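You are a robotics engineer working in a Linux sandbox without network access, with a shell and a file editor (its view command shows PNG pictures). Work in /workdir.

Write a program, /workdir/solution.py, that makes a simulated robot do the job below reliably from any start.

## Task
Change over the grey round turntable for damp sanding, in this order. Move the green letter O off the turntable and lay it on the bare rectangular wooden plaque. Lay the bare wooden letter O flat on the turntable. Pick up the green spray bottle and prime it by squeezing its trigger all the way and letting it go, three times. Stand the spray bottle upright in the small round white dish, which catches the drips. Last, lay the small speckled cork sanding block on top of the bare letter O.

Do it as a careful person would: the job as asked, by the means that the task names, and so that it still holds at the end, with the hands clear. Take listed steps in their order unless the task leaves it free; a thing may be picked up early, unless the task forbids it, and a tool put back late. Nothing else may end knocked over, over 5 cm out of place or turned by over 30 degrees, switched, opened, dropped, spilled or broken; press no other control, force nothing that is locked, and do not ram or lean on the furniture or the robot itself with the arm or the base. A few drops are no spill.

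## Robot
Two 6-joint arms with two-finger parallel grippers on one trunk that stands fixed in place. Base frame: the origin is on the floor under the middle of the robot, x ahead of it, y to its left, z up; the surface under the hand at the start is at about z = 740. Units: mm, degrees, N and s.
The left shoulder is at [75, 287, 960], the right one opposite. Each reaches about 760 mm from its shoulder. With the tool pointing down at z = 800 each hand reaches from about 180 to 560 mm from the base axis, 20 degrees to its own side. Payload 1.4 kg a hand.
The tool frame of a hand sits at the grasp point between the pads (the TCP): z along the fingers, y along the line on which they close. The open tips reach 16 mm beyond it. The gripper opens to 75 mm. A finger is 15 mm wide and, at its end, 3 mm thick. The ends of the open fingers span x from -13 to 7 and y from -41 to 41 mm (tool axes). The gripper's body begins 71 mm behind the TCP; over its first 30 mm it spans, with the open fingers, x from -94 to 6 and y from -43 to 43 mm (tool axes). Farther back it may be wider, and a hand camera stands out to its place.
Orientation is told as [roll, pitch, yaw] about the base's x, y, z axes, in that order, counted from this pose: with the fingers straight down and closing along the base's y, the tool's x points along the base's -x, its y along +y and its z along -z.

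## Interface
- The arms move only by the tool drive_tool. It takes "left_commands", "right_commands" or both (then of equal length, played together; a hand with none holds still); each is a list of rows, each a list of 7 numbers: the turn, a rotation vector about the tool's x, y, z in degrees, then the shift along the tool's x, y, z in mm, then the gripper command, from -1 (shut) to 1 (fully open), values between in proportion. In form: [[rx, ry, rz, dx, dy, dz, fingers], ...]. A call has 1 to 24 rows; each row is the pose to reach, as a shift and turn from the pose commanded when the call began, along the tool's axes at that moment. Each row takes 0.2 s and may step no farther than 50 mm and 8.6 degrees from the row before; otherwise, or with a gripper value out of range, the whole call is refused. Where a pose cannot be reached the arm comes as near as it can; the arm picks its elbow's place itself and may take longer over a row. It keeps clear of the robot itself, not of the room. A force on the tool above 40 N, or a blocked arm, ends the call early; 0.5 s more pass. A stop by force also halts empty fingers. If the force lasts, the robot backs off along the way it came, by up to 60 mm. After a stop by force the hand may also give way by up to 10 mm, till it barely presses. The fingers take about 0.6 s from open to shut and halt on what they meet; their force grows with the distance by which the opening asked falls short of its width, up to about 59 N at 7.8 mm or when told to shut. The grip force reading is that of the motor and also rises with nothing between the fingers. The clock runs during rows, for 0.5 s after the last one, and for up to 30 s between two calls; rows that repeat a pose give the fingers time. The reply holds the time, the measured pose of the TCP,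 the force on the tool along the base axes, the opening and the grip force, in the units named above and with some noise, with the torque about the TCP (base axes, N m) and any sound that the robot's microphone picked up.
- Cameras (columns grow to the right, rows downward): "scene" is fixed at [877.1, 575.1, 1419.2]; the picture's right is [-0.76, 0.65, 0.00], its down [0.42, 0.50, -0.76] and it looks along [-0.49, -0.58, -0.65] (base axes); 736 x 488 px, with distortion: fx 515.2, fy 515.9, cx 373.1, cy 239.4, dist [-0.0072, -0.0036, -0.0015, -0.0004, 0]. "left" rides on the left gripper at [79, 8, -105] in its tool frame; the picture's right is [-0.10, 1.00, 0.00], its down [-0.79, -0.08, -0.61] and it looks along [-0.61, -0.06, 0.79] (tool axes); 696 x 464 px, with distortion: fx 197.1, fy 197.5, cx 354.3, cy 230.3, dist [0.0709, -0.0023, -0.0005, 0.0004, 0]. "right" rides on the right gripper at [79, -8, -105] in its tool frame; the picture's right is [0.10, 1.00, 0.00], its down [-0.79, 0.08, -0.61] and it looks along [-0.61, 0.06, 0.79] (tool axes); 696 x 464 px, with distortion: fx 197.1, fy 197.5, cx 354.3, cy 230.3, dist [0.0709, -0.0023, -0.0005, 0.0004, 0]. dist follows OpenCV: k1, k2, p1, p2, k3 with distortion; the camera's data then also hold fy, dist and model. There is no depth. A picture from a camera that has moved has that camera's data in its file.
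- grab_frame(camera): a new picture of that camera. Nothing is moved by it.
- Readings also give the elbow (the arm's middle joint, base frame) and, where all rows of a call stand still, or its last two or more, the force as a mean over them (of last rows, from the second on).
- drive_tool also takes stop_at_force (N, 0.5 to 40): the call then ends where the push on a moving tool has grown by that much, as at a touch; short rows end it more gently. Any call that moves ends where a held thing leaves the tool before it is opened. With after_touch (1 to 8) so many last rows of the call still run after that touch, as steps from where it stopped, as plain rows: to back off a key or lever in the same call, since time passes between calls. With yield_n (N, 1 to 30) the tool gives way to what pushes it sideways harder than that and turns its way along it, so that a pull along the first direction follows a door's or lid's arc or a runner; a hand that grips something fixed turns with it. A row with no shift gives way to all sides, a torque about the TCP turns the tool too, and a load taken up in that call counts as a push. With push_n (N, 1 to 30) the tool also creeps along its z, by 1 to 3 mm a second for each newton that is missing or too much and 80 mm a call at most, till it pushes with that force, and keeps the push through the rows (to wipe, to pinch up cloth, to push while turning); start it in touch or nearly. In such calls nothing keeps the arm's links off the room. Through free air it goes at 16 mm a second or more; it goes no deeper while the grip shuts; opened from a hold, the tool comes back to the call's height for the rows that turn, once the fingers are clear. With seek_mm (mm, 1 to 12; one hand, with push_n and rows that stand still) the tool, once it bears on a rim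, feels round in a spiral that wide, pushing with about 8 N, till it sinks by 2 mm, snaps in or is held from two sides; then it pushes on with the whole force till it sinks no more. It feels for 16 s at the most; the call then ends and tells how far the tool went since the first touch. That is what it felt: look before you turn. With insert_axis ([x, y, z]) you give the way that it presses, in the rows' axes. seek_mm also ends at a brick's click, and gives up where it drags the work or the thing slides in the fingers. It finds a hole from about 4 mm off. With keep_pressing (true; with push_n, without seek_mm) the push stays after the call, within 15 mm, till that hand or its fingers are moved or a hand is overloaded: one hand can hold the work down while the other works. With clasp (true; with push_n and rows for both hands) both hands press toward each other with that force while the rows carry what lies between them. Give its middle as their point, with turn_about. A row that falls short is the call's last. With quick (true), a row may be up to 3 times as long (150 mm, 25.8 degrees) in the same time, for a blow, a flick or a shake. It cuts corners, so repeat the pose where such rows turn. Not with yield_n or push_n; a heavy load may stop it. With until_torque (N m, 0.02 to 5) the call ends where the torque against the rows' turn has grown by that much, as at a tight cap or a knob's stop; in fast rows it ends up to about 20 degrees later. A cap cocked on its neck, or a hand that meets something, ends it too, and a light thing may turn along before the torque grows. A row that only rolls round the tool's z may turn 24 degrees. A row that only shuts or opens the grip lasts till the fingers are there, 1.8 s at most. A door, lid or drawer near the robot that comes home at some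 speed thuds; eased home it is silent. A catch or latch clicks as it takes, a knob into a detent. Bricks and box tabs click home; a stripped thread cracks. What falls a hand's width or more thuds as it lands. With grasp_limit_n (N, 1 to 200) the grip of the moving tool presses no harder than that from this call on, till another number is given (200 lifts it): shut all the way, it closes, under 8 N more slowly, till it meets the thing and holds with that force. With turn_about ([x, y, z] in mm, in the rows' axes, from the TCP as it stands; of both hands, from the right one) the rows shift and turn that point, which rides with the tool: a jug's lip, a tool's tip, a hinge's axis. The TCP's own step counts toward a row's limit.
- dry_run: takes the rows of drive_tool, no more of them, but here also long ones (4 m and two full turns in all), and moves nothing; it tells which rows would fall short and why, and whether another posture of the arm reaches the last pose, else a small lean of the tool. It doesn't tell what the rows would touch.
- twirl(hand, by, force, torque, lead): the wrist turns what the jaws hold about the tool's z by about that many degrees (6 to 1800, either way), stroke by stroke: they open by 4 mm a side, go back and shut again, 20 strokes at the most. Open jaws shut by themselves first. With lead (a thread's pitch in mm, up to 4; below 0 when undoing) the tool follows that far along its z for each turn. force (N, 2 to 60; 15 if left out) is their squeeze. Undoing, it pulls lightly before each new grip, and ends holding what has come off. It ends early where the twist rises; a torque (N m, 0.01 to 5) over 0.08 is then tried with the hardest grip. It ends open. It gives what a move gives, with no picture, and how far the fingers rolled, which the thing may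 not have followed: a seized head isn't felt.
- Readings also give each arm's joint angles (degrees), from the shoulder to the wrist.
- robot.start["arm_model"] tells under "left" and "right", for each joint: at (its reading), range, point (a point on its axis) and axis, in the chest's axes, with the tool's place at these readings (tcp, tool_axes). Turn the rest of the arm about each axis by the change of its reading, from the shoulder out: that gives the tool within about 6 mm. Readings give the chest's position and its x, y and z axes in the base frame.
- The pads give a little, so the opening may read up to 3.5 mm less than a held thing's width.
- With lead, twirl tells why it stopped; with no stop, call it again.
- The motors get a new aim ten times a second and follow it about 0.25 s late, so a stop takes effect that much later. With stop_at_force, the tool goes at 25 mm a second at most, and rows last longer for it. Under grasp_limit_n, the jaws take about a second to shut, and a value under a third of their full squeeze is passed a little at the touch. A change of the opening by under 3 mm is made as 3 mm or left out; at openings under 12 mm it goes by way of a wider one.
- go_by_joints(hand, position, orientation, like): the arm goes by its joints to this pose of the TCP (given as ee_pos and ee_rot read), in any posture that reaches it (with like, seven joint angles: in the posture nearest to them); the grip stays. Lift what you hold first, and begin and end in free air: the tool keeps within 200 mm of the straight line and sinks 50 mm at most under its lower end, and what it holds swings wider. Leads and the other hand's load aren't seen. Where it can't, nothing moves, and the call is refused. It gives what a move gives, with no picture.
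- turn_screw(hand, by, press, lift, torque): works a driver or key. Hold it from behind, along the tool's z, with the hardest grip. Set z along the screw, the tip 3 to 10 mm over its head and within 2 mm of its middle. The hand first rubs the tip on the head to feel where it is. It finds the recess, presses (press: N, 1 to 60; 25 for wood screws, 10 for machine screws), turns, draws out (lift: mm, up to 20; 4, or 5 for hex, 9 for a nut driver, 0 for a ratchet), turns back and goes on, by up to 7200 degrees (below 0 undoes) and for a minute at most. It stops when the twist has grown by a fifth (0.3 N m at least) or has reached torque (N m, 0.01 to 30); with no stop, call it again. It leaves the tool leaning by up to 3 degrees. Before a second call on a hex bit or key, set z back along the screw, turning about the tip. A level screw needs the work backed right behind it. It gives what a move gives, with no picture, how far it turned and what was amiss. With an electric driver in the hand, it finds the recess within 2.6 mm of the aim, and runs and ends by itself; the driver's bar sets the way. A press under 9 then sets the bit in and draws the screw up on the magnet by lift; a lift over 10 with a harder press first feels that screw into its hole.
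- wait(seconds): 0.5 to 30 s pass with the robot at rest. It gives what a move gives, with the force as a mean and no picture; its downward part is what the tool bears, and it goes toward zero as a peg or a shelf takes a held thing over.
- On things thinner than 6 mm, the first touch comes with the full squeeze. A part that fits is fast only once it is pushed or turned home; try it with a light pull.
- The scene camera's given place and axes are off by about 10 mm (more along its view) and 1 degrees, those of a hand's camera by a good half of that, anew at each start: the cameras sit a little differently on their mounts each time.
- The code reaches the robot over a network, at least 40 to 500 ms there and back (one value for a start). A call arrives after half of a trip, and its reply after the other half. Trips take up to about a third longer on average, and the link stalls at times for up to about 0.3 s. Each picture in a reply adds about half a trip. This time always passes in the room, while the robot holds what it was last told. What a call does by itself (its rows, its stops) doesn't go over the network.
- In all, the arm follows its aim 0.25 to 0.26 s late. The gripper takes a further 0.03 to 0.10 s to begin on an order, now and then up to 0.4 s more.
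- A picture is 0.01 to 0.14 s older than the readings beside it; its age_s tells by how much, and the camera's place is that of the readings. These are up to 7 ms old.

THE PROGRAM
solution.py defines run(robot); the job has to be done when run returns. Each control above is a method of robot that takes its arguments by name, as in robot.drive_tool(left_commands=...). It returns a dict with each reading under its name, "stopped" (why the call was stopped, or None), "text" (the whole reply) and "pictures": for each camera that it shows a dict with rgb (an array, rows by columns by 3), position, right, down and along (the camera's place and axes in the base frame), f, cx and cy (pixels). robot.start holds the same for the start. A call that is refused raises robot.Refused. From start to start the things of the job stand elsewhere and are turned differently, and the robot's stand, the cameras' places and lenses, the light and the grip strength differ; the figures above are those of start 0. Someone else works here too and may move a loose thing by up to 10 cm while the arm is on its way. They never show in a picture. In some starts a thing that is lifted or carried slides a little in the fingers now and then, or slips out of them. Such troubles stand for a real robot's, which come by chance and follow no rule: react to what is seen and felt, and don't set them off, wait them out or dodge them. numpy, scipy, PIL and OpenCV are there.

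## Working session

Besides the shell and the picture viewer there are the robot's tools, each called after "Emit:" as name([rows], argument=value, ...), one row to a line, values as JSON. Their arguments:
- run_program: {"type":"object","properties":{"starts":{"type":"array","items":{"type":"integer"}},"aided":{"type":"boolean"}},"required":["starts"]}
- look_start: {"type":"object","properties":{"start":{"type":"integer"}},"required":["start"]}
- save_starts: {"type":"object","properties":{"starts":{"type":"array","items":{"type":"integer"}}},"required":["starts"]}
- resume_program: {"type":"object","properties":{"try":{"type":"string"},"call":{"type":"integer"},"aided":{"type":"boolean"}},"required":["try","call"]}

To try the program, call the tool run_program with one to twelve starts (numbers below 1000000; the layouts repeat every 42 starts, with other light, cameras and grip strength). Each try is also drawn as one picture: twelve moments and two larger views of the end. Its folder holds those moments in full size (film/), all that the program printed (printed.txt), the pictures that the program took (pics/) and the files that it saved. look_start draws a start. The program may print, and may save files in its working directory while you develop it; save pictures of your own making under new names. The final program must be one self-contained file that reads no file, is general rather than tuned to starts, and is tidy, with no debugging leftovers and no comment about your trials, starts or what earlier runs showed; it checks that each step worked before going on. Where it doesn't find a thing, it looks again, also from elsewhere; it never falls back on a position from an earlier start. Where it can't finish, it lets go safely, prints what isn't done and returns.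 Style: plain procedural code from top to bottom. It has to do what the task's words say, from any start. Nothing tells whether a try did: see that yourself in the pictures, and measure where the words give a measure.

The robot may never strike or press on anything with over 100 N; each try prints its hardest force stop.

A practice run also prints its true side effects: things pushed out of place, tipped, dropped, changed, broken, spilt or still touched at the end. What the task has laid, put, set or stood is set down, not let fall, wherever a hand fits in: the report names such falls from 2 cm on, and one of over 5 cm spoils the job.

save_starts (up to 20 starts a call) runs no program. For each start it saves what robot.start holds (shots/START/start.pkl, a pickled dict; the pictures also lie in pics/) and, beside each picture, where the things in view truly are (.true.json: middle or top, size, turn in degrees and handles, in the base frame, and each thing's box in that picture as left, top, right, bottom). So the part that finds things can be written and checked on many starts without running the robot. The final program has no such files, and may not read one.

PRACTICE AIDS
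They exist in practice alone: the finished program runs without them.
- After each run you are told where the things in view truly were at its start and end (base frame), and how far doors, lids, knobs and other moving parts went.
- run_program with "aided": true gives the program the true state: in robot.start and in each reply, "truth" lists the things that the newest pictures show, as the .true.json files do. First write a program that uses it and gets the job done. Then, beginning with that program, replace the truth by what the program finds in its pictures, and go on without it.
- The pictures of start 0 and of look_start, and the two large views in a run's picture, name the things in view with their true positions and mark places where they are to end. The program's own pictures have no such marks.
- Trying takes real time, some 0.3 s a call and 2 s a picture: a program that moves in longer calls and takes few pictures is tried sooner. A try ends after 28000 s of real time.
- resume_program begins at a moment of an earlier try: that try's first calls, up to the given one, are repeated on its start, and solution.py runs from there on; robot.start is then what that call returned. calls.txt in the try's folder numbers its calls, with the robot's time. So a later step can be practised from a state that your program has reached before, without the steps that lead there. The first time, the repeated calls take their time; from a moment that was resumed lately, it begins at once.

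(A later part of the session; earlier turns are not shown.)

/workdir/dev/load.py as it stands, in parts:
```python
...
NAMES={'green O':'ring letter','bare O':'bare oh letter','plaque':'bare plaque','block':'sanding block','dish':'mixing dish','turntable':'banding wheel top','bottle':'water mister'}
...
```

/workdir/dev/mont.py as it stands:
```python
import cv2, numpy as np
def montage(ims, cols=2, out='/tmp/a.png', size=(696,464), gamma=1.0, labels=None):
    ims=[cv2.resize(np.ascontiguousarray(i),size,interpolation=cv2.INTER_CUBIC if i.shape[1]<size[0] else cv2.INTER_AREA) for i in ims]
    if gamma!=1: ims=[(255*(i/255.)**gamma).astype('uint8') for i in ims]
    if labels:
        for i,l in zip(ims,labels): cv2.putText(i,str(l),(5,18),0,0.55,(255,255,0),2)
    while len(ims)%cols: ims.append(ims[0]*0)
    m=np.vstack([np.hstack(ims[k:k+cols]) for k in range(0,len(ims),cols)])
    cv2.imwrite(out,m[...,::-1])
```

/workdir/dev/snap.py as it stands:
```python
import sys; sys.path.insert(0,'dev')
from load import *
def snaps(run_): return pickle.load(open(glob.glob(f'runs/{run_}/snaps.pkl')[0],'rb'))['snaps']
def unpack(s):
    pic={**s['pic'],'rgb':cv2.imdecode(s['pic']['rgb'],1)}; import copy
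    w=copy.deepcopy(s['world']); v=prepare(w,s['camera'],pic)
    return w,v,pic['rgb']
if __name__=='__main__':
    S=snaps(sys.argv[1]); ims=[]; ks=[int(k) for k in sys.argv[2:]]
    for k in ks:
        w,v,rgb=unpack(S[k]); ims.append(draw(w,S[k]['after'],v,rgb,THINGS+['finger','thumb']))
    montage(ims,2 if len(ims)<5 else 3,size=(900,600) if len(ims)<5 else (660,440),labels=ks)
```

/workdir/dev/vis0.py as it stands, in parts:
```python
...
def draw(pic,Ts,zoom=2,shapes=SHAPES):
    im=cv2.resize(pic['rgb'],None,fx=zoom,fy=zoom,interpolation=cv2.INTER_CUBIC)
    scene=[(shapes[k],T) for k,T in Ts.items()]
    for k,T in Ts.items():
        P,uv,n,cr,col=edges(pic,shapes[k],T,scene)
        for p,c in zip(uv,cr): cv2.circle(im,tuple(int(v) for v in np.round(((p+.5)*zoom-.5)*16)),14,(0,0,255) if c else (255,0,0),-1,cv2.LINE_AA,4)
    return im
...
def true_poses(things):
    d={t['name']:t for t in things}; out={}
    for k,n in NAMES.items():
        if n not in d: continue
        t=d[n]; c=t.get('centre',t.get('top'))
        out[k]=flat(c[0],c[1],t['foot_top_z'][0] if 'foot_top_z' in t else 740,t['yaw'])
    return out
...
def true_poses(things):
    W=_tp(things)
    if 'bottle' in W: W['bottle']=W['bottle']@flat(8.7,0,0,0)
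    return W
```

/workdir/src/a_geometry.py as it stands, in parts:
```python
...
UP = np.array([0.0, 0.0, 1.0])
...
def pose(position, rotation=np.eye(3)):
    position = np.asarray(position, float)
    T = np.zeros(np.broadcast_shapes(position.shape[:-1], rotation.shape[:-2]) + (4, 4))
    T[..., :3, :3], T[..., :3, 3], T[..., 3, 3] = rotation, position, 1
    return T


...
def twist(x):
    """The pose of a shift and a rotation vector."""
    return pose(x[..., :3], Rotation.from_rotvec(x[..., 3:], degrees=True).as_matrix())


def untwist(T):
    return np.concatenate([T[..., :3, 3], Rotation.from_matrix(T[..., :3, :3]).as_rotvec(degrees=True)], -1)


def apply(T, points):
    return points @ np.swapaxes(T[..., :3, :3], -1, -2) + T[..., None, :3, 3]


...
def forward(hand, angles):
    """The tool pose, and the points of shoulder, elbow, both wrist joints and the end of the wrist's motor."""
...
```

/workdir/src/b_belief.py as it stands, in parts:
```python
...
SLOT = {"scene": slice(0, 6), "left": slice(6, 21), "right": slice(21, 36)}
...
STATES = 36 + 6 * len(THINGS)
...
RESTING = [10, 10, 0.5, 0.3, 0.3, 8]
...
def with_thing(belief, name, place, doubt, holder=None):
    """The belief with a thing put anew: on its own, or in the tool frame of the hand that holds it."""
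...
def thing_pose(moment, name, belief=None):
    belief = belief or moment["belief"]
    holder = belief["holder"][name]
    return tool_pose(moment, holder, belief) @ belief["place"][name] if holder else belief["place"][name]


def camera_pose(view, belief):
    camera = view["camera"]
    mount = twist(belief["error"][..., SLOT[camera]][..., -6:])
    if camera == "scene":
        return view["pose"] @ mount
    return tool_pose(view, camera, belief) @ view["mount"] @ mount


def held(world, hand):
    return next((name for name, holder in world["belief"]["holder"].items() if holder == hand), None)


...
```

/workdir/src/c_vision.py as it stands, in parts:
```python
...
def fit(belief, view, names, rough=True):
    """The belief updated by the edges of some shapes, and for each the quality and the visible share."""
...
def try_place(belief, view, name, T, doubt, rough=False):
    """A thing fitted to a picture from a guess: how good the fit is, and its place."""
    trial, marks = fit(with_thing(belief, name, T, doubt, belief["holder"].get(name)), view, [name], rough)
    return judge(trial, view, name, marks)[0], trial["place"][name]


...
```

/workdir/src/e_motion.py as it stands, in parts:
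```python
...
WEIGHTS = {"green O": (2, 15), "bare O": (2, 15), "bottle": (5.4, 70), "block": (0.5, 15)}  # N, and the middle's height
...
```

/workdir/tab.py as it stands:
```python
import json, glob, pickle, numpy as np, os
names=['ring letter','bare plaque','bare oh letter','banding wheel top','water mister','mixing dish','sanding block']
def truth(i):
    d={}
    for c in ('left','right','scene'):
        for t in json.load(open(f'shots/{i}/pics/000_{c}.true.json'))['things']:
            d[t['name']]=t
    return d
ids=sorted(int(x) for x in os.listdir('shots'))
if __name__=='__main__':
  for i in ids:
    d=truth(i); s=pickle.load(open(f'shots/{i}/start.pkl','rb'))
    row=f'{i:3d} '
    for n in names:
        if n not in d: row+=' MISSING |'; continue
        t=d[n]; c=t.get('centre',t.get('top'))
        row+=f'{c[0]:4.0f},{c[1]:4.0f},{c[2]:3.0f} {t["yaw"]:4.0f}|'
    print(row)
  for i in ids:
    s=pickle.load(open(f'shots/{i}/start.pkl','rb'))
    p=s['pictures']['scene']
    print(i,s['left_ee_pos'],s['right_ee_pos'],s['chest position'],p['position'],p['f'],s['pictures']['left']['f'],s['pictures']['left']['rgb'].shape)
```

View /tmp/a.png

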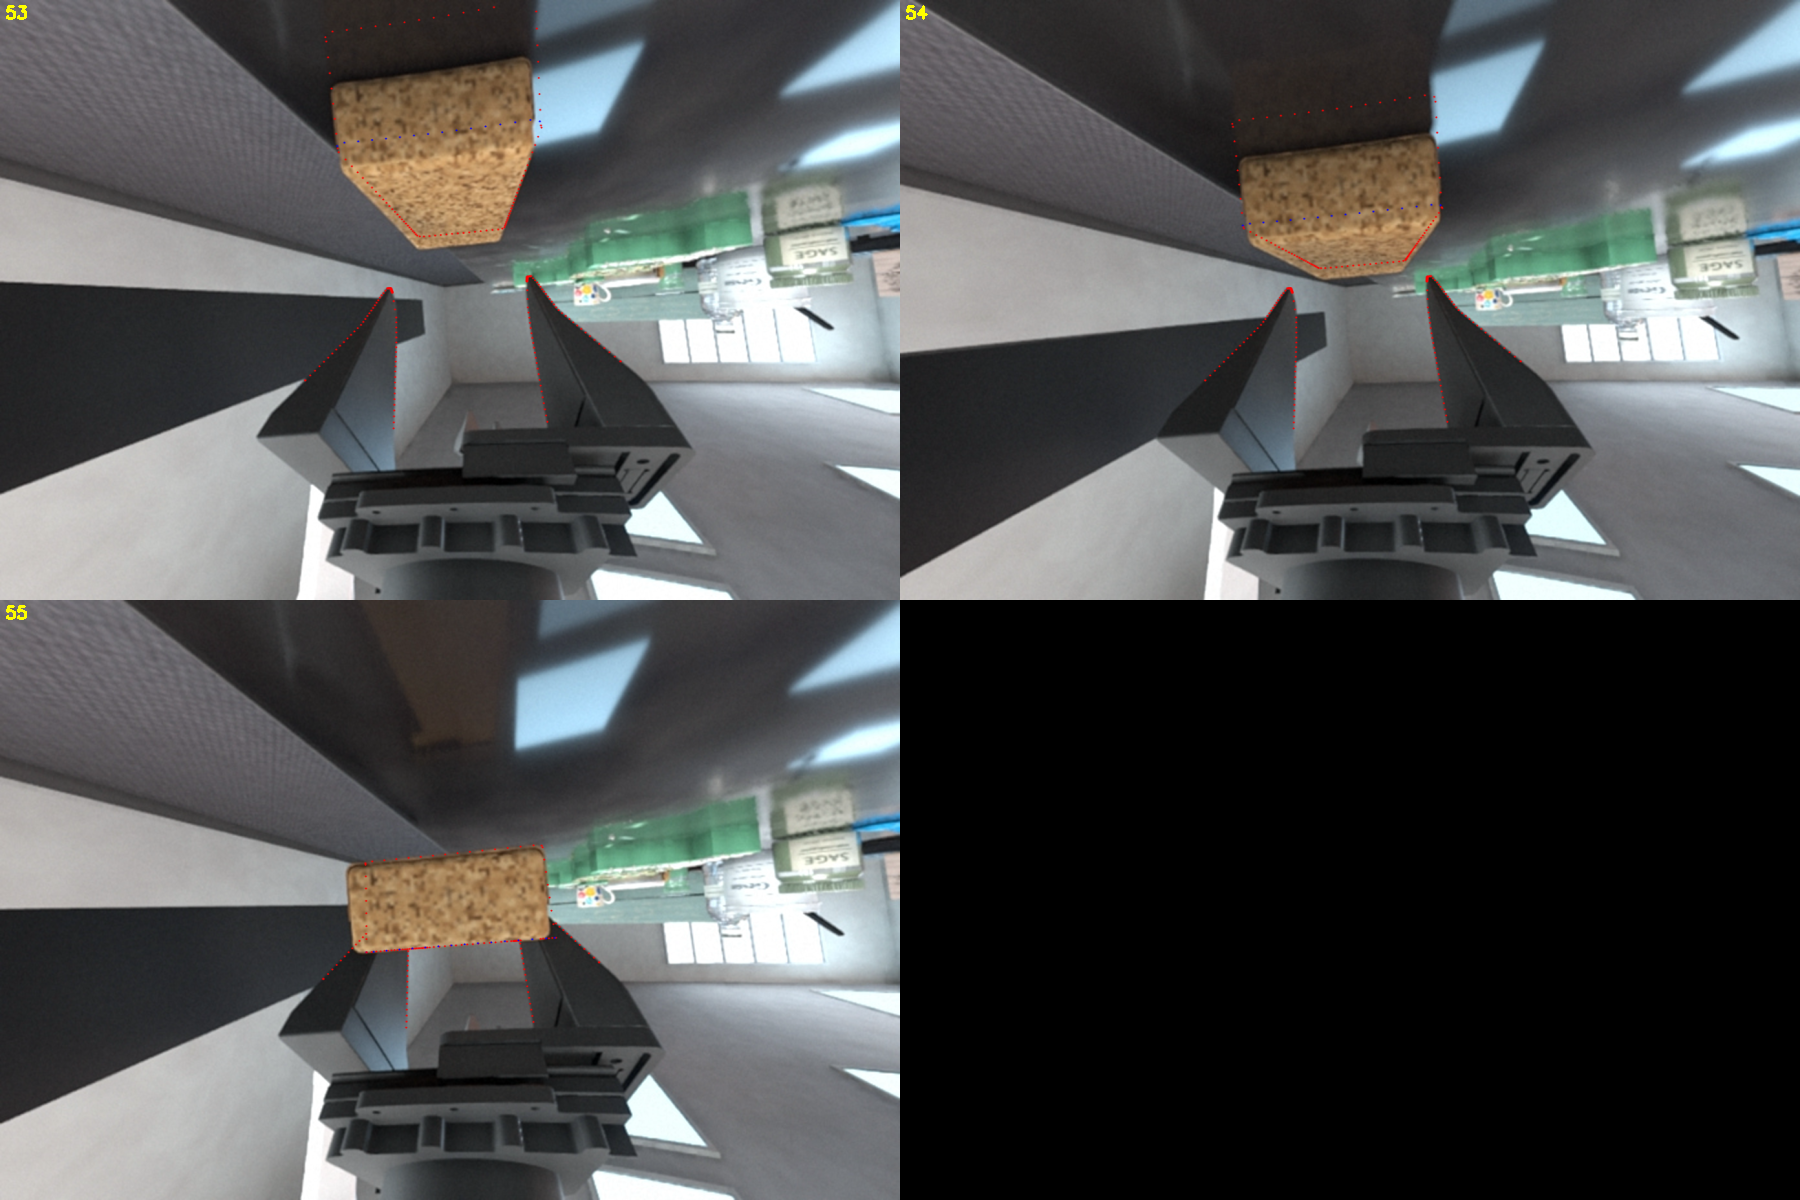

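```bash
cd /workdir; cat > /tmp/r.py <<'E'
import sys,time; sys.path.insert(0,'/workdir/dev')
from snap import *
S=snaps('034_start1009')
D=pickle.load(open('runs/034_start1009/snaps.pkl','rb'))
ims=[]
for k in (53,54,56,52):
    w,v,rgb=unpack(S[k]); w.update(D['maps'])
    b=w['belief']; T0=thing_pose(w,'block'); print(k,w['angles']['left'])
    best=[]
    for dy in (0,-10,-20,-30):
        for doubt in (RESTING,[10,10,8,3,3,8]):
            q,T=try_place(b,v,'block',pose([0,dy,0])@T0,doubt,True); print('  ',dy,doubt[2],'%.2f'%q,T[:3,3],untwist(inv(T0)@T)[3:]); best.append((q,T))
    T=max(best,key=lambda x:x[0])[1]
    ims.append(draw(w,with_thing(b,'block',T,RESTING),v,rgb,['block']))
montage(ims,2,size=(800,533),labels=[53,54,56,52])
E
python /tmp/r.py
```

```text
53 [ 52.9  32.9 112.   -6.5  58.3 -33.4]
   0 0.5 0.40 [ 283.3 -151.1  739.9] [ 0.   0.1 -0.1]
   0 8 0.64 [ 284.3 -130.2  745.4] [ 0.8  1.5 -0.8]
   -10 0.5 0.41 [ 283.2 -154.6  739.8] [ 0.   0.1 -0.1]
   -10 8 0.64 [ 284.3 -130.8  745.4] [ 0.8  1.5 -0.8]
   -20 0.5 0.42 [ 283.  -157.6  739.7] [ 0.   0.1 -0.2]
   -20 8 0.64 [ 284.3 -131.3  745.3] [ 0.9  1.5 -0.8]
   -30 0.5 0.42 [ 283.  -161.1  739.5] [ 0.   0.  -0.1]
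   -30 8 0.65 [ 284.4 -131.9  745.3] [ 0.8  1.5 -0.8]
54 [ 52.8  36.2 113.2 -11.2  58.3 -33.6]
   0 0.5 0.37 [ 277.4 -133.4  739.7] [ 0.   0.  -3.1]
   0 8 0.63 [ 285.3 -129.6  744.7] [ 0.6  1.6 -0.6]
   -10 0.5 0.37 [ 276.9 -134.9  739.6] [ 0.  0. -3.]
   -10 8 0.62 [ 285.3 -130.2  744.6] [ 0.7  1.6 -0.6]
   -20 0.5 0.37 [ 276.8 -135.9  739.6] [ 0.   0.  -3.2]
   -20 8 0.62 [ 285.3 -130.8  744.6] [ 0.7  1.6 -0.6]
   -30 0.5 0.37 [ 276.6 -136.6  739.6] [ 0.   0.1 -3.1]
   -30 8 0.62 [ 285.3 -131.4  744.6] [ 0.7  1.7 -0.6]
56 [ 53.1  33.7 111.3  -8.6  57.7 -32.4]
   0 0.5 0.40 [ 287.2 -158.4  740.3] [0. 0. 1.]
   0 8 0.62 [ 287.8 -136.8  744.9] [0.9 1.4 0.4]
   -10 0.5 0.40 [ 287.2 -159.1  740.3] [0.  0.1 1.1]
   -10 8 0.62 [ 287.8 -137.3  744.9] [0.8 1.4 0.4]
   -20 0.5 0.41 [ 287.1 -162.   740.1] [0. 0. 1.]
   -20 8 0.54 [ 287.  -144.4  744.6] [1.  0.3 0.5]
   -30 0.5 0.39 [ 287.1 -164.6  740.1] [0.  0.  1.1]
   -30 8 0.46 [ 285.8 -160.5  743.4] [ 0.7 -2.5  2. ]
52 [-10.   -8.  112.9  29.8  86.9  -7.7]
   0 0.5 0.60 [ 288.  -119.5  739.3] [-0.  0.  0.]
   0 8 0.62 [ 284.3 -120.2  735.5] [-0.1  1.1  0.8]
   -10 0.5 0.59 [ 288.1 -119.9  739.3] [-0.  0.  0.]
   -10 8 0.62 [ 283.9 -120.8  735.1] [-0.1  1.4  1.1]
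   -20 0.5 0.60 [ 288.1 -120.4  739.3] [-0.   0.   0.1]
   -20 8 0.62 [ 284.1 -121.1  735.3] [-0.1  1.3  0.9]
   -30 0.5 0.59 [ 288.1 -120.8  739.3] [-0.   0.   0.1]
   -30 8 0.62 [ 283.9 -121.6  735. ] [-0.1  1.5  1.2]
```

View /tmp/a.png

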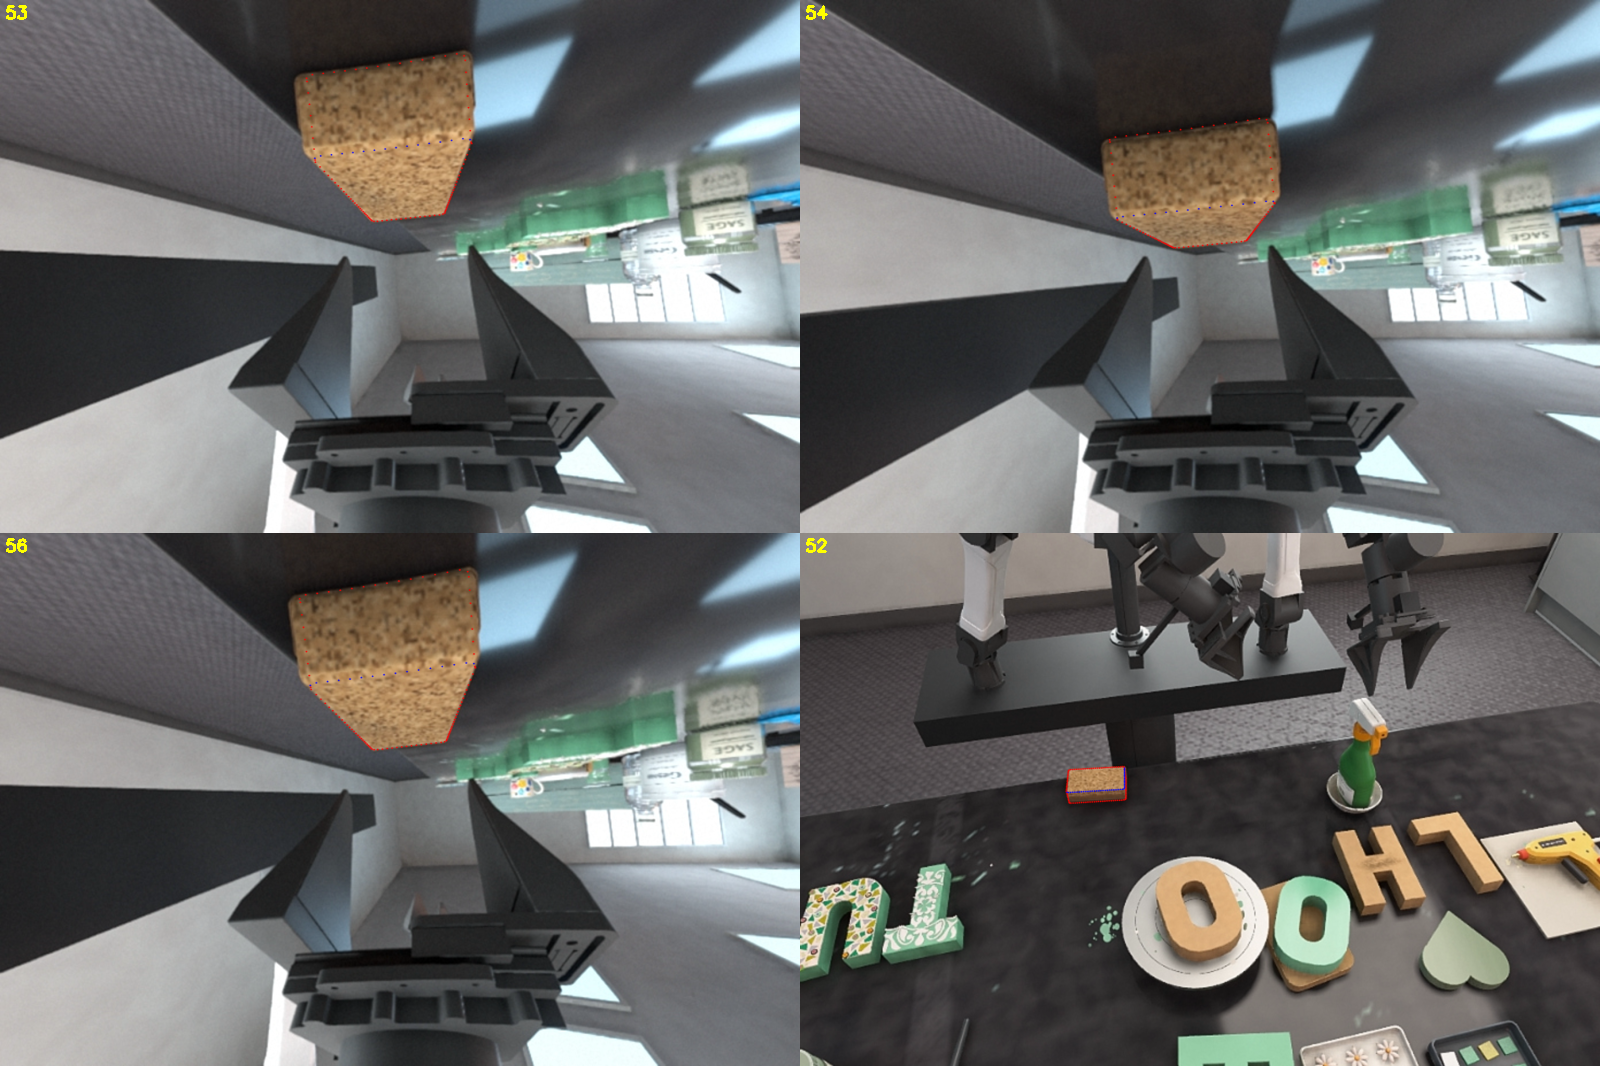

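```bash
cd /workdir; ls -d runs/0{2,3}*/snaps.pkl | cut -d/ -f2 | tr '\n' ' '; ls dev; python - <<'E'
import pickle
S=pickle.load(open('/workdir/runs/033_start433/snaps.pkl','rb'))['snaps']
t=S[30]['truth']; t=t['things'] if isinstance(t,dict) else t
for x in t[:3]: print(x)
E
```

```text
021_start10 021_start24 021_start29 021_start31 021_start5 021_start7 021_start8 021_start9 025_start11 025_start17 025_start18 025_start20 025_start21 025_start22 025_start23 025_start25 025_start26 025_start27 025_start30 025_start6 027_start32 027_start33 027_start35 027_start38 027_start39 027_start40 028_start22 028_start30 028_start36 028_start41 028_start8 029_start42 029_start43 029_start44 029_start45 029_start46 029_start47 029_start49 029_start56 029_start58 029_start71 029_start76 029_start79 030_start100 030_start118 030_start121 030_start42 030_start55 030_start84 033_start426 033_start431 033_start432 033_start433 033_start439 033_start446 033_start450 033_start453 033_start457 033_start84 034_start1008 034_start1009 034_start1010 034_start1011 034_start1013 034_start1014 034_start1015 034_start1016 034_start1017 034_start1018 034_start1019 cam0.py
ed.py
errdata.pkl
explore1.py
explore2.py
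explore3.py
explore4.py
fitlog.py
kin0.py
lag.py
lg.sh
load.py
mk.sh
mont.py
mounts.pkl
plan0.py
scenecams.pkl
snap.py
stats.py
t1.py
t10.py
t11.py
t12.py
t13.py
t14.py
t15.py
t16.py
t17.py
t18.py
t2.py
t3.py
t4.py
t5.py
t6.py
t7.py
t8.py
t9.py
top.py
vis0.py
w
wrap.py
{'name': 'ring letter', 'centre': [588.0, 282.0, 813.0], 'size': [110.0, 150.0, 31.0], 'yaw': -7.0, 'tilt': 0, 'foot_top_z': [798.0, 829.0]}
{'name': 'bare plaque', 'centre': [574.0, 492.0, 749.0], 'size': [170.0, 110.0, 18.0], 'yaw': 180.0, 'tilt': 0, 'foot_top_z': [740.0, 758.0]}
{'name': 'bare oh letter', 'centre': [306.0, 106.0, 755.0], 'size': [110.0, 150.0, 31.0], 'yaw': 45.0, 'tilt': 0, 'foot_top_z': [740.0, 771.0]}
```

```bash
cd /workdir; cat > dev/t19.py <<'E'
# true camera poses from aided runs
import os; os.environ['OMP_NUM_THREADS']=os.environ['OPENBLAS_NUM_THREADS']='1'
import sys; sys.path.insert(0,'/workdir/dev')
from snap import *
cv2.setNumThreads(1)
def one(run_):
    out=[]
    S=snaps(run_)
    last=S[-1]['after']
    for k,s in enumerate(S):
        h=s['camera']
        if h=='scene' or not s['truth']: continue
        s['world'].setdefault('dropped',set())
        w,v,rgb=unpack(s); b=s['after']
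        things=s['truth']['things'] if isinstance(s['truth'],dict) else s['truth']
        d={t['name']:t for t in things}; tp=true_poses(things)
        names=[n for n in tp if n in b['place'] and not b['holder'][n] and not d[NAMES[n]].get('tilt') and n not in('bottle',)]
        if not names: continue
        cov=np.eye(STATES)*1e-6; sl=SLOT[h]
        i=sl.start+9; cov[i:i+6,i:i+6]=np.diag(np.square([8,8,8,1.5,1.5,1.5]))
        bb={**b,'cov':cov}
        for n in names: bb=with_thing(bb,n,tp[n],[.5,.5,.4,.1,.1,.4])
        res=[]
        f,m=fit(bb,v,names); good=[n for n in m if m[n][0]>0.33]
        if not good: continue
        f,m=fit({**f,'cov':bb['cov']},v,good,rough=False)
        n=held(w,h)
        out.append(dict(run=run_,k=k,hand=h,q=v['angles'][h],C=camera_pose(v,f),Cb=camera_pose(v,b),cov=f['cov'][i:i+6,i:i+6],mount=v['mount'],merr=last['error'][sl][9:],held=n,hold=b['place'].get(n),marks=m,call=s['call']))
    return out
if __name__=='__main__':
    from multiprocessing import Pool
    runs=[p.split('/')[1] for p in sorted(glob.glob('runs/0*/snaps.pkl')) if p[5:8] in('029','030','033','027')]
    with Pool(2) as p: R=sum(p.map(one,runs,1),[])
    pickle.dump(R,open('dev/campose.pkl','wb')); print(len(R))
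E
time python dev/t19.py
```

```text
1435
real	3m16.402s
user	6m7.211s
sys	0m1.417s
```

```bash
cd /workdir; cat > dev/t20.py <<'E'
import sys; sys.path.insert(0,'/workdir/dev')
from load import *
np.set_printoptions(precision=2,suppress=True,linewidth=200)
R=pickle.load(open('dev/campose.pkl','rb'))
def cam(r,x):
    T=forward(r['hand'],r['q']+x[...,:6])[0]
    return pose(x[...,6:9])@T@r['mount']@twist(r['merr']+x[...,9:15])
def torques(r):
    q=r['q']+np.vstack([np.zeros(6),np.degrees(1e-3)*np.eye(6)])
    T,J=forward(r['hand'],q)
    pts={'elbow':J[:,1],'wrist':J[:,2],'w2':J[:,3],'hand':apply(T,np.array([[-35,0,-105.]]))[:,0]}
    out={k:(v[1:,2]-v[0,2]) for k,v in pts.items()}   # m
    out['load']=np.zeros(6)
    if r['held']:
        wt,hh=WEIGHTS[r['held']]; z=apply(T@r['hold'],hh*UP[None])[:,0,2]; out['load']=wt*(z[1:]-z[0])
    return out
for r in R:
    C=cam(r,np.vstack([np.zeros(15),0.01*np.eye(15)]))
    r['J']=(untwist(inv(C[0])@C[1:])/0.01).T
    x=np.zeros(15)
    r['y']=untwist(inv(C[0])@r['C']); r['t']=torques(r)
    r['W']=np.linalg.cholesky(inv(r['cov']+np.diag([.5,.5,.5,.12,.12,.12])**2)).T
groups={}
for r in R: groups.setdefault((r['run'],r['hand']),[]).append(r)
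PRI=np.array([1,1,1,4,2,2,6,6,6,1,1,1,.3,.3,.3])
def solve(feat,own=None,show=True):
    """feat(r)-> 15 x n global; own(r) -> 15 x m per-arm"""
    n=feat(R[0]).shape[1]
    for r in R: r['w']=1
    for it in range(5):
        H=1e-4*np.eye(n); g=np.zeros(n); keep={}
        for key,G in groups.items():
            A=np.vstack([r['w']*r['W']@r['J']@(np.eye(15) if not own else np.c_[np.eye(15),own(r)]) for r in G]); B=np.vstack([r['w']*r['W']@r['J']@feat(r) for r in G]); y=np.concatenate([r['w']*r['W']@r['y'] for r in G])
            pri=np.r_[PRI,np.ones(A.shape[1]-15)]
            K=inv(A.T@A+np.diag(1/pri**2))@A.T
            H+=B.T@(B-A@(K@B)); g+=B.T@(y-A@(K@y)); keep[key]=K,B,y
        c=np.linalg.solve(H,g); X={}
        for key,G in groups.items():
            K,B,y=keep[key]; x=K@(y-B@c); X[key]=x
            for r in G:
                r['e']=r['y']-r['J']@((np.eye(15) if not own else np.c_[np.eye(15),own(r)])@x+feat(r)@c); r['m']=norm(r['W']@r['e']); r['w']=1/np.sqrt(1+(r['m']/5)**2)
    m=np.array([r['m'] for r in R])
    if show: print('mahal med %.2f p90 %.2f p99 %.2f'%tuple(np.percentile(m,[50,90,99])),'\n coef',c,'\n sd  ',np.sqrt(np.diag(inv(H))))
    return c,X
def col(j,v): e=np.zeros(15); e[j]=v; return e
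if __name__=='__main__':
    c,X=solve(lambda r:np.zeros((15,1))); x=np.array(list(X.values())); print(x.mean(0),'\n',x.std(0))
    f1=lambda r:np.array([col(1,r['t']['elbow'][1]),col(1,r['t']['hand'][1]),col(2,r['t']['hand'][2]),col(3,r['t']['hand'][3]),col(4,r['t']['hand'][4]),col(5,r['t']['hand'][5])]+[col(j,r['t']['load'][j]) for j in range(1,6)]).T
    c,X=solve(f1); x=np.array(list(X.values())); print(x.mean(0),'\n',x.std(0))
    f2=lambda r:np.c_[f1(r),np.array([col(j,np.tanh((10*r['t']['hand'][j]+r['t']['load'][j])/0.08)) for j in (3,4,5)]).T]
    c,X=solve(f2); x=np.array(list(X.values())); print(x.mean(0),'\n',x.std(0))
    f3=lambda r:np.c_[f2(r),np.array([col(j,(r['q'][j]-[0,20,100,0,90,0][j])/57) for j in range(6)]).T]
    c,X=solve(f3); x=np.array(list(X.values())); print(x.mean(0),'\n',x.std(0))
    own=lambda r:np.array([col(j,(r['q'][j]-[0,20,100,0,90,0][j])/57) for j in range(6)]).T
    c,X=solve(f2,own); x=np.array(list(X.values())); print(x.mean(0),'\n',x.std(0))
E
python dev/t20.py
```

```text
mahal med 2.57 p90 4.72 p99 18.77 
 coef [0.] 
 sd   [100.]
[ 0.02  0.44  0.   -0.69  0.29  0.44 -2.43  0.48  2.22 -0.    0.34 -1.46 -0.07  0.03  0.  ] 
 [ 0.44  0.4   0.52  3.18  1.3   2.52 12.75  2.6   2.77  0.72  0.71  0.86  0.16  0.15  0.15]
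mahal med 2.29 p90 4.42 p99 18.40 
 coef [ -1.36   0.06  -0.89  -3.33  -6.06 -63.3    0.    -0.22   0.31   0.18   0.44] 
 sd   [ 0.21  0.19  0.23  0.22  0.44 17.02  0.02  0.06  0.14  0.17  0.35]
[ 0.01 -0.16  0.14 -0.79  0.19  0.42 -1.45  0.77  1.93 -0.07  0.03 -0.39 -0.06  0.04  0.03] 
 [ 0.44  0.29  0.46  3.11  1.29  2.5  12.71  2.4   2.49  0.66  0.77  0.79  0.15  0.12  0.15]
mahal med 2.27 p90 4.45 p99 18.46 
 coef [ -1.39   0.09  -0.89  -3.29  -2.05 -79.08  -0.    -0.2    0.27   0.37  -1.31  -0.01  -0.12   0.19] 
 sd   [ 0.21  0.19  0.23  0.31  0.64 27.27  0.02  0.06  0.14  0.17  2.27  0.01  0.01  0.22]
[ 0.   -0.15  0.13 -0.77  0.17  0.42 -1.48  0.77  1.95 -0.07  0.   -0.33 -0.08  0.04  0.03] 
 [ 0.44  0.29  0.45  3.11  1.28  2.5  12.71  2.39  2.49  0.66  0.75  0.8   0.15  0.12  0.15]
mahal med 2.20 p90 4.42 p99 18.58 
 coef [  0.84  -0.41   0.32  -4.34  -2.52 -80.33  -0.01  -0.16   0.23   0.28  -1.39   0.    -0.14   0.19  -0.19   0.28  -0.06   0.01   0.03  -0.02] 
 sd   [ 0.36  0.2   0.29  0.53  2.1  27.68  0.02  0.06  0.14  0.17  2.27  0.01  0.01  0.22  0.01  0.07  0.02  0.03  0.09  0.01]
[ 0.07  0.03  0.23 -0.77  0.17  0.43 -2.22  0.66  1.87 -0.04 -0.03 -0.32 -0.09  0.05  0.03] 
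 [ 0.43  0.28  0.44  3.15  1.29  2.49 12.73  2.52  2.57  0.68  0.73  0.78  0.15  0.12  0.15]
mahal med 2.07 p90 4.11 p99 17.79 
 coef [  0.8   -0.48   0.19  -4.67  -3.91 -52.4    0.01  -0.23   0.36   0.3   -2.     0.02  -0.15   0.25] 
 sd   [ 0.38  0.21  0.32  0.58  1.99 31.5   0.02  0.06  0.15  0.17  2.37  0.02  0.02  0.23]
[ 0.05  0.    0.17 -0.74  0.15  0.39 -2.26  0.85  1.9  -0.04  0.01 -0.3  -0.12  0.04  0.02 -0.18  0.17 -0.11  0.02  0.05  0.03] 
 [ 0.47  0.46  0.51  3.16  1.28  2.54 12.32  2.65  2.92  0.7   0.58  0.71  0.18  0.13  0.17  0.28  0.35  0.22  0.2   0.29  0.25]
```

Emit:
run_program(starts=[1009,1012], aided=true)

```text
start 1009: the program ran to its end; ended at 464 s after 274 calls; force stops 0; side effects: none; picture: runs/035_start1009/film.png
truly, at the start (base frame, mm): ring letter middle [626.0, 18.0, 813.0], turned -170.0 degrees; bare plaque middle [670.0, 169.0, 749.0], turned 9.0 degrees; bare oh letter middle [507.0, -190.0, 755.0], turned -83.0 degrees; banding wheel top top [640.0, 10.0, 798.0], turned -90.0 degrees; water mister middle [445.0, 98.0, 852.0], turned 96.0 degrees; small spray bottle trigger middle [448.0, 67.0, 920.0], turned to -0.0 degrees (shut 0.0, open 20.0); mixing dish middle [419.0, 363.0, 754.0], turned 143.0 degrees; sanding block middle [293.0, -114.0, 755.0], turned 82.0 degrees; bare aitch letter middle [590.0, 335.0, 755.0], turned -93.0 degrees; banding wheel head middle [640.0, 10.0, 792.0], turned to -0.0 degrees (shut 0.0, open 360.0); banding wheel middle [640.0, 10.0, 762.0], turned -90.0 degrees
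truly, at the end (base frame, mm): ring letter middle [679.0, 188.0, 773.0], turned -121.0 degrees; bare plaque middle [672.0, 169.0, 749.0], turned 8.0 degrees; bare oh letter middle [639.0, 12.0, 813.0], turned -87.0 degrees; banding wheel top top [640.0, 10.0, 798.0], turned -94.0 degrees; water mister middle [430.0, 351.0, 861.0], turned -180.0 degrees; small spray bottle trigger middle [462.0, 343.0, 927.0], turned to -0.0 degrees (shut 0.0, open 20.0); mixing dish middle [420.0, 363.0, 754.0], turned 143.0 degrees; sanding block middle [649.0, 8.0, 844.0], turned 160.0 degrees; stencilled serif letter middle [413.0, -693.0, 755.0], turned -90.0 degrees; mosaic letter middle [518.0, -527.0, 755.0], turned -90.0 degrees; stencilled tee letter middle [515.0, -401.0, 755.0], turned -90.0 degrees; bare ell letter middle [590.0, 479.0, 755.0], turned -90.0 degrees
truly, parts that move: small spray bottle trigger turns from 0 (shut) to 20 (open) degrees: -0 at the start, -0 to 20 on the way, -0 at the end; banding wheel head turns from 0 (shut) to 360 (open) degrees: -0 at the start, -3.9 to 2.7 on the way, -3.9 at the end; glue gun trigger turns from 0 (shut) to 22 (open) degrees: -0 at the start, -0 to -0 on the way, -0 at the end
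The turntable is changed over.

start 1012: the program ran to its end; ended at 708 s after 445 calls; force stops 0; side effects: none; picture: runs/035_start1012/film.png
truly, at the start (base frame, mm): ring letter middle [661.0, -146.0, 813.0], turned -32.0 degrees; bare plaque middle [718.0, 20.0, 749.0], turned -49.0 degrees; bare oh letter middle [416.0, -215.0, 755.0], turned -104.0 degrees; banding wheel top top [636.0, -127.0, 798.0], turned -135.0 degrees; water mister middle [492.0, 164.0, 852.0], turned 146.0 degrees; small spray bottle trigger middle [517.0, 146.0, 920.0], turned to -0.0 degrees (shut 0.0, open 20.0); mixing dish middle [748.0, 313.0, 754.0], turned 11.0 degrees; sanding block middle [395.0, 43.0, 755.0], turned -142.0 degrees; jar lid middle [355.0, -589.0, 819.0], turned 160.0 degrees; mosaic letter middle [170.0, -421.0, 755.0], turned -135.0 degrees; stencilled tee letter middle [257.0, -330.0, 755.0], turned -135.0 degrees; sage paint jar middle [355.0, -589.0, 782.0], turned 160.0 degrees; tub lid middle [117.0, -596.0, 789.0], turned 171.0 degrees; filler tub middle [117.0, -596.0, 765.0], turned 171.0 degrees; grey paintbrush middle [492.0, -497.0, 746.0], turned -57.0 degrees; black paintbrush middle [298.0, -753.0, 829.0], turned -174.0 degrees
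truly, at the end (base frame, mm): ring letter middle [719.0, 33.0, 773.0], turned -132.0 degrees; bare plaque middle [719.0, 20.0, 749.0], turned -49.0 degrees; bare oh letter middle [640.0, -120.0, 813.0], turned -69.0 degrees; banding wheel top top [636.0, -127.0, 798.0], turned -138.0 degrees; water mister middle [758.0, 305.0, 861.0], turned -179.0 degrees; small spray bottle trigger middle [789.0, 300.0, 929.0], turned to -0.0 degrees (shut 0.0, open 20.0); mixing dish middle [749.0, 313.0, 754.0], turned 10.0 degrees; sanding block middle [647.0, -120.0, 844.0], turned -162.0 degrees; jar lid middle [355.0, -589.0, 819.0], turned 160.0 degrees; tub lid middle [117.0, -596.0, 789.0], turned 171.0 degrees; sage paint jar middle [355.0, -589.0, 782.0], turned 160.0 degrees; mosaic letter middle [170.0, -421.0, 755.0], turned -135.0 degrees; filler tub middle [117.0, -596.0, 765.0], turned 171.0 degrees; black paintbrush middle [298.0, -753.0, 829.0], turned -174.0 degrees; stencilled tee letter middle [257.0, -330.0, 755.0], turned -135.0 degrees; jar lid middle [149.0, -739.0, 805.0], turned -142.0 degrees
truly, parts that move: small spray bottle trigger turns from 0 (shut) to 20 (open) degrees: -0 at the start, -0 to 20 on the way, -0 at the end; banding wheel head turns from 0 (shut) to 360 (open) degrees: 0 at the start, -6 to 0 on the way, -2.5 at the end; glue gun trigger turns from 0 (shut) to 22 (open) degrees: -0 at the start, -0 to -0 on the way, -0 at the end
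The turntable is changed over.
```

```bash
cd /workdir; grep look# runs/035_start1009/log.txt | sed -e 's/  */ /g' -e "s/'//g" | cut -c1-170 | awk 'NR<=12 || NR>=48'; cat > /tmp/r.py <<'E'
import sys; sys.path.insert(0,'/workdir/dev')
import t19, t20
from t20 import *
new=t19.one('035_start1009')
t20.R[:]=new
for r in new:
    C=cam(r,np.vstack([np.zeros(15),0.01*np.eye(15)]))
    r['J']=(untwist(inv(C[0])@C[1:])/0.01).T
    r['y']=untwist(inv(C[0])@r['C']); r['t']=torques(r)
    r['W']=np.linalg.cholesky(inv(r['cov']+np.diag([.5,.5,.5,.12,.12,.12])**2)).T
t20.groups.clear()
for r in new: t20.groups.setdefault((r['run'],r['hand']),[]).append(r)
c,X=solve(lambda r:np.zeros((15,1)))
for k,x in X.items(): print(k,x)
for r in new: print(r['k'],r['hand'][0],np.round(r['q']),'m %.1f'%r['m'],'filter err',np.round(r['Cb'][:3,3]-r['C'][:3,3],1),len(r['marks']))
S=t19.snaps('035_start1009')
for k in (8,20,40,52): print(k,S[k]['after']['error'][SLOT['left']][:9],np.sqrt(np.diag(S[k]['after']['cov']))[SLOT['left']][:9])
E
python /tmp/r.py
```

```text
 0 0.0 look#0 scene tur gre bot bar dis pla blo | tur gre bot bar dis pla blo | (-25,7,0) pla(3,-1,-0) blo(-2,2,0) dis(4,3,-0) 10.2s
 10 28.6 look#1 left tur? gre? bot bar dis pla blo | bot bar dis pla blo | JUMP [tur, gre, bot, bar, dis, pla, blo] (-10,-5,0) 7.2s
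 10 28.6 look#2 right tur gre bot? blo | tur gre bar dis blo | JUMP [tur] (-5,-4,-0) tur(9,0,1) 2.6s
 14 44.6 look#3 left tur bot | tur bot bar dis pla blo | (-5,-4,-0) tur(8,-0,1) 1.4s
 18 51.8 look#4 right tur bot | tur gre bot dis pla | (-5,-3,-0) tur(3,3,1) 2.0s
 22 59.5 look#5 left tur | tur gre bot bar pla blo | (-4,-4,-0) tur(6,0,1) 1.4s
 27 69.4 look#6 scene tur | tur gre bot bar dis pla blo | (-4,-4,-0) 0.5s
 31 77.5 look#7 left tur | tur pla | (-5,-3,-0) 1.0s
 33 79.8 look#8 scene tur | tur gre bot bar dis pla blo | (-5,-4,-0) 0.5s
 37 86.2 look#9 right tur | tur gre bar | (-5,-3,0) tur(4,3,1) 0.4s
 41 92.9 look#10 scene tur | tur gre bot bar dis pla blo | (-5,-4,0) 0.5s
 46 101.9 look#11 left tur | tur gre bar pla | (-5,-4,-0) 1.2s
136 250.8 look#47 left bot | tur bot bar blo | (-5,-4,-0) bot(1,-4,1) 1.2s
139 254.8 look#48 left bot | tur bot bar blo | (-5,-5,-0) bot(1,-3,1) 1.1s
144 263.9 look#49 scene bot | tur gre bot bar dis pla blo | (-5,-4,-0) bot(2,-0,3 t2/2) 0.5s
166 282.4 look#50 scene bot | tur gre bot bar dis pla blo | (-5,-4,-0) bot(2,0,2 t1/1) 0.9s
172 296.2 look#51 right bot | bot | (-5,-4,-0) bot(1,0,2 t1/1) 0.8s
175 299.6 look#52 right bot | bot | (-5,-4,-0) bot(1,0,2 t1/1) 0.9s
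190 324.5 look#53 right bot | bot | (-5,-4,-0) bot(3,0,3 t2/1) 0.9s
197 340.6 look#54 scene bot dis | tur gre bot bar dis pla blo | (-5,-4,-0) bot(1,2,2 t1/1) 0.7s
199 342.5 look#55 scene dis | tur gre bot bar dis pla blo | (-5,-4,-0) bot(1,2,2 t1/1) 0.7s
205 355.6 look#56 scene bot dis | tur gre bot bar dis pla blo | (-5,-4,-0) bot(1,2,2 t1/1) 0.8s
207 357.6 look#57 right bot dis | tur gre bot dis | (-5,-4,-0) bot(1,1,3 t1/1) 0.7s
210 360.7 look#58 scene bot dis | tur gre bot bar dis pla blo | (-5,-4,-0) blo(-3,-1,0) bot(0,1,3 t1/1) 0.7s
212 362.7 look#59 right bot dis | tur gre bot dis | (-4,-4,-0) blo(-3,-1,0) bot(1,1,2 t1/1) 0.7s
217 368.3 look#60 right bot dis? | tur gre bot | (-5,-4,-0) bot(1,-0,1 t1/1) 0.7s
222 374.7 look#61 left bot | tur gre bot bar pla | (-5,-4,-0) bot(4,0,1 t7/6) 1.2s
224 377.1 look#62 scene dis bot | tur gre bot bar dis pla blo | (-4,-4,-0) blo(-3,-1,0) bot(2,0,1 t7/6) 0.5s
226 378.8 look#63 scene bar blo | tur gre bot bar dis pla blo | (-4,-4,-0) blo(-3,-1,0) bot(2,0,1 t7/7) 1.4s
235 401.4 look#64 left blo | blo | (-4,-4,-0) blo(-6,-9,2) bot(2,0,1 t7/7) 0.9s
238 404.7 look#65 left blo | blo | (-4,-4,-0) blo(-7,-9,3) bot(2,0,1 t7/7) 0.2s
243 412.6 look#66 left blo | blo | (-4,-4,-0) blo(-1,-8,4 t0/1) bot(2,0,1 t7/7) 0.5s
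247 420.3 look#67 left blo bar | tur gre bar blo | (-4,-4,-1) blo(5,3,-1 t2/0) bot(2,-0,2 t7/7) 1.4s
249 423.0 look#68 scene bar | tur gre bot bar dis pla blo | (-4,-4,-0) blo(4,1,3 t2/6) bot(1,0,1 t7/7) 1.2s
252 427.1 look#69 left blo bar | tur gre bar blo | (-4,-4,-0) blo(4,-1,3 t4/1) bot(1,0,1 t7/7) 1.7s
260 440.4 look#70 left blo | tur blo | (-4,-5,-1) bot(1,0,2 t7/7) WHEEL -3.9 1.0s
263 443.7 look#71 scene bar blo? | tur gre bot bar dis pla | (-4,-4,-1) bot(1,0,2 t7/7) 1.4s
268 456.4 look#72 scene pla gre | tur gre bot bar dis pla | (-4,-4,-1) bot(1,0,2 t7/7) 2.0s
270 459.6 look#73 scene tur bar | tur gre bot bar dis pla blo | (-4,-4,-1) bot(0,0,2 t7/7) 0.4s
272 461.3 look#74 scene dis bot | tur gre bot bar dis pla blo | (-4,-4,-1) bot(0,0,2 t7/7) 1.1s
274 463.6 look#75 scene bar blo | tur gre bot bar dis pla blo | (-4,-4,-1) bot(0,0,2 t7/7) 1.0s
mahal med 3.17 p90 5.11 p99 7.98 
 coef [0.] 
 sd   [100.]
('035_start1009', 'left') [-0.13  0.33  0.17 -0.48 -1.23  2.03  1.84  5.47 -0.01 -0.91  0.39 -3.03 -0.24 -0.09  0.1 ]
('035_start1009', 'right') [ 0.05  0.84 -0.32 -1.12  1.19 -0.2  -5.33 -0.46  2.89  1.86  0.73 -1.41 -0.15  0.14 -0.36]
1 l [28. 10. 91. 79. 90. 28.] m 3.2 filter err [-11.4  -4.   -0.3] 4
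2 r [42. 12. 88. 79. 90. 42.] m 1.8 filter err [-10.4  -4.9  -3.1] 5
3 l [ 26. -20. 114.  55.  93.   1.] m 1.7 filter err [-5.7 -2.6 -0.8] 6
4 r [ 15.  20.  78.  53.  59. -39.] m 3.8 filter err [ 0.7 -2.7 -0.7] 4
5 l [ 57.  10.  90.  42. 110.  21.] m 5.8 filter err [-4.6  1.1  1.2] 5
7 l [  4.  14.  83.  54. 117.  37.] m 4.0 filter err [-1.6  0.9  2.2] 2
9 r [-8. 11. 86. 52. 89.  2.] m 3.4 filter err [-5.7 -3.1  0.2] 4
11 l [ 7. 24. 75. 41. 89. -5.] m 2.7 filter err [-4.1 -3.1 -0. ] 4
16 l [28. 10. 91. 79. 90. 28.] m 3.1 filter err [-5.6 -5.   1. ] 4
17 r [42. 12. 88. 79. 90. 42.] m 1.8 filter err [-6.3 -5.7 -1. ] 5
18 l [ 26. -20. 114.  55.  93.   1.] m 1.6 filter err [-3.7 -3.6  0.7] 5
19 r [ 15.  20.  78.  53.  59. -39.] m 3.7 filter err [ 1.8 -3.1  0.8] 4
20 l [ 57.  10.  90.  42. 110.  21.] m 5.8 filter err [-2.9  0.1  2.8] 5
22 l [  4.  14.  83.  54. 117.  37.] m 4.0 filter err [-0.2 -0.   2.9] 2
24 r [-8. 11. 86. 52. 89.  2.] m 3.4 filter err [-3.8 -3.1  1.5] 4
26 l [ 7. 24. 75. 41. 89. -5.] m 2.7 filter err [-2.3 -3.6  0.6] 4
29 l [ 20.  58.  52.  33.  46. -46.] m 2.6 filter err [-4.  -5.5 -1.2] 4
30 l [ 20.  60.  54.  30.  45. -46.] m 2.6 filter err [-4.5 -3.5 -0.9] 3
31 l [ 20.  60.  52.  34.  45. -47.] m 3.5 filter err [-4.7 -6.4 -0.3] 3
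32 l [ 10.  49.  84.  -8.  72. -15.] m 2.9 filter err [-4.  -2.5 -1.5] 2
34 l [ 10.  52.  81.  -6.  72. -16.] m 2.4 filter err [-3.7 -2.9 -1.2] 2
35 l [ 10.  51.  80.  -5.  72. -16.] m 1.4 filter err [-4.9 -4.5 -1.4] 3
38 r [  9.  26. 127. -24.  91.   2.] m 2.9 filter err [-4.9 -4.8  0.8] 4
39 r [  9.  31. 127. -29.  91.   2.] m 3.2 filter err [-5.1 -4.4  2.2] 4
40 r [ 10.  29. 127. -25.  91.   2.] m 4.1 filter err [ 5.1 11.1  5. ] 3
41 r [ 28.  59.  52.  19. 104.  12.] m 2.0 filter err [-5.2 -1.8  0.8] 1
43 r [ 28.  60.  57.  13. 105.  13.] m 1.9 filter err [-2.4 -5.6 -0.7] 1
44 r [ 28.  58.  55.  17. 105.  13.] m 3.1 filter err [-4.4 -6.5  0.1] 2
47 l [ 10.  17.  83.  63.  49. -67.] m 4.1 filter err [-0.5 -2.8 -1.6] 3
48 l [ 14.  20.  85.  57.  50. -64.] m 3.5 filter err [-2.7 -3.1 -1.2] 3
57 r [42. 26. 75. 27. 77. -8.] m 3.0 filter err [-1.9 -5.1 -0.9] 4
59 r [42. 26. 75. 27. 77. -8.] m 2.9 filter err [-2.  -5.3 -1.5] 4
60 r [42. 26. 75. 27. 77. -8.] m 2.2 filter err [-2.9 -3.9 -3.2] 3
61 l [-10.  -7. 112.  31.  85. -10.] m 5.0 filter err [-1.8 -1.8 -1. ] 4
64 l [ 51.  32. 114.  -7.  57. -35.] m 7.1 filter err [ -8.9 -11.9  -0.1] 1
65 l [ 53.  35. 114. -12.  57. -34.] m 8.5 filter err [-10.3 -13.1  -0.5] 1
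67 l [ 31.  54.  53.  21. 107.   9.] m 3.7 filter err [-4.8 -3.2 -0. ] 3
69 l [28. 59. 48. 26. 97.  3.] m 3.6 filter err [-4.5 -3.4 -0.3] 3
70 l [28. 59. 44. 26. 97.  3.] m 4.8 filter err [-3.2 -3.8  1.4] 4
8 [-0.05 -0.11 -0.18  0.14 -2.03  1.48 -4.52  1.7  -1.07] [0.27 0.19 0.48 0.49 0.25 0.33 3.96 2.96 2.1 ]
20 [-0.32  0.62 -0.37  0.3  -1.8   1.22 -5.43  2.04  1.16] [0.27 0.24 0.48 0.49 0.25 0.33 3.21 2.7  2.13]
40 [-0.15  0.57  0.04 -0.53 -1.54  2.03 -5.6   2.57  0.8 ] [0.24 0.17 0.3  0.35 0.2  0.26 2.91 2.55 1.39]
52 [-0.15  0.48 -0.34 -0.32 -1.56  2.02 -6.16  3.58  0.99] [0.23 0.18 0.28 0.29 0.18 0.27 2.84 2.48 1.3 ]
```

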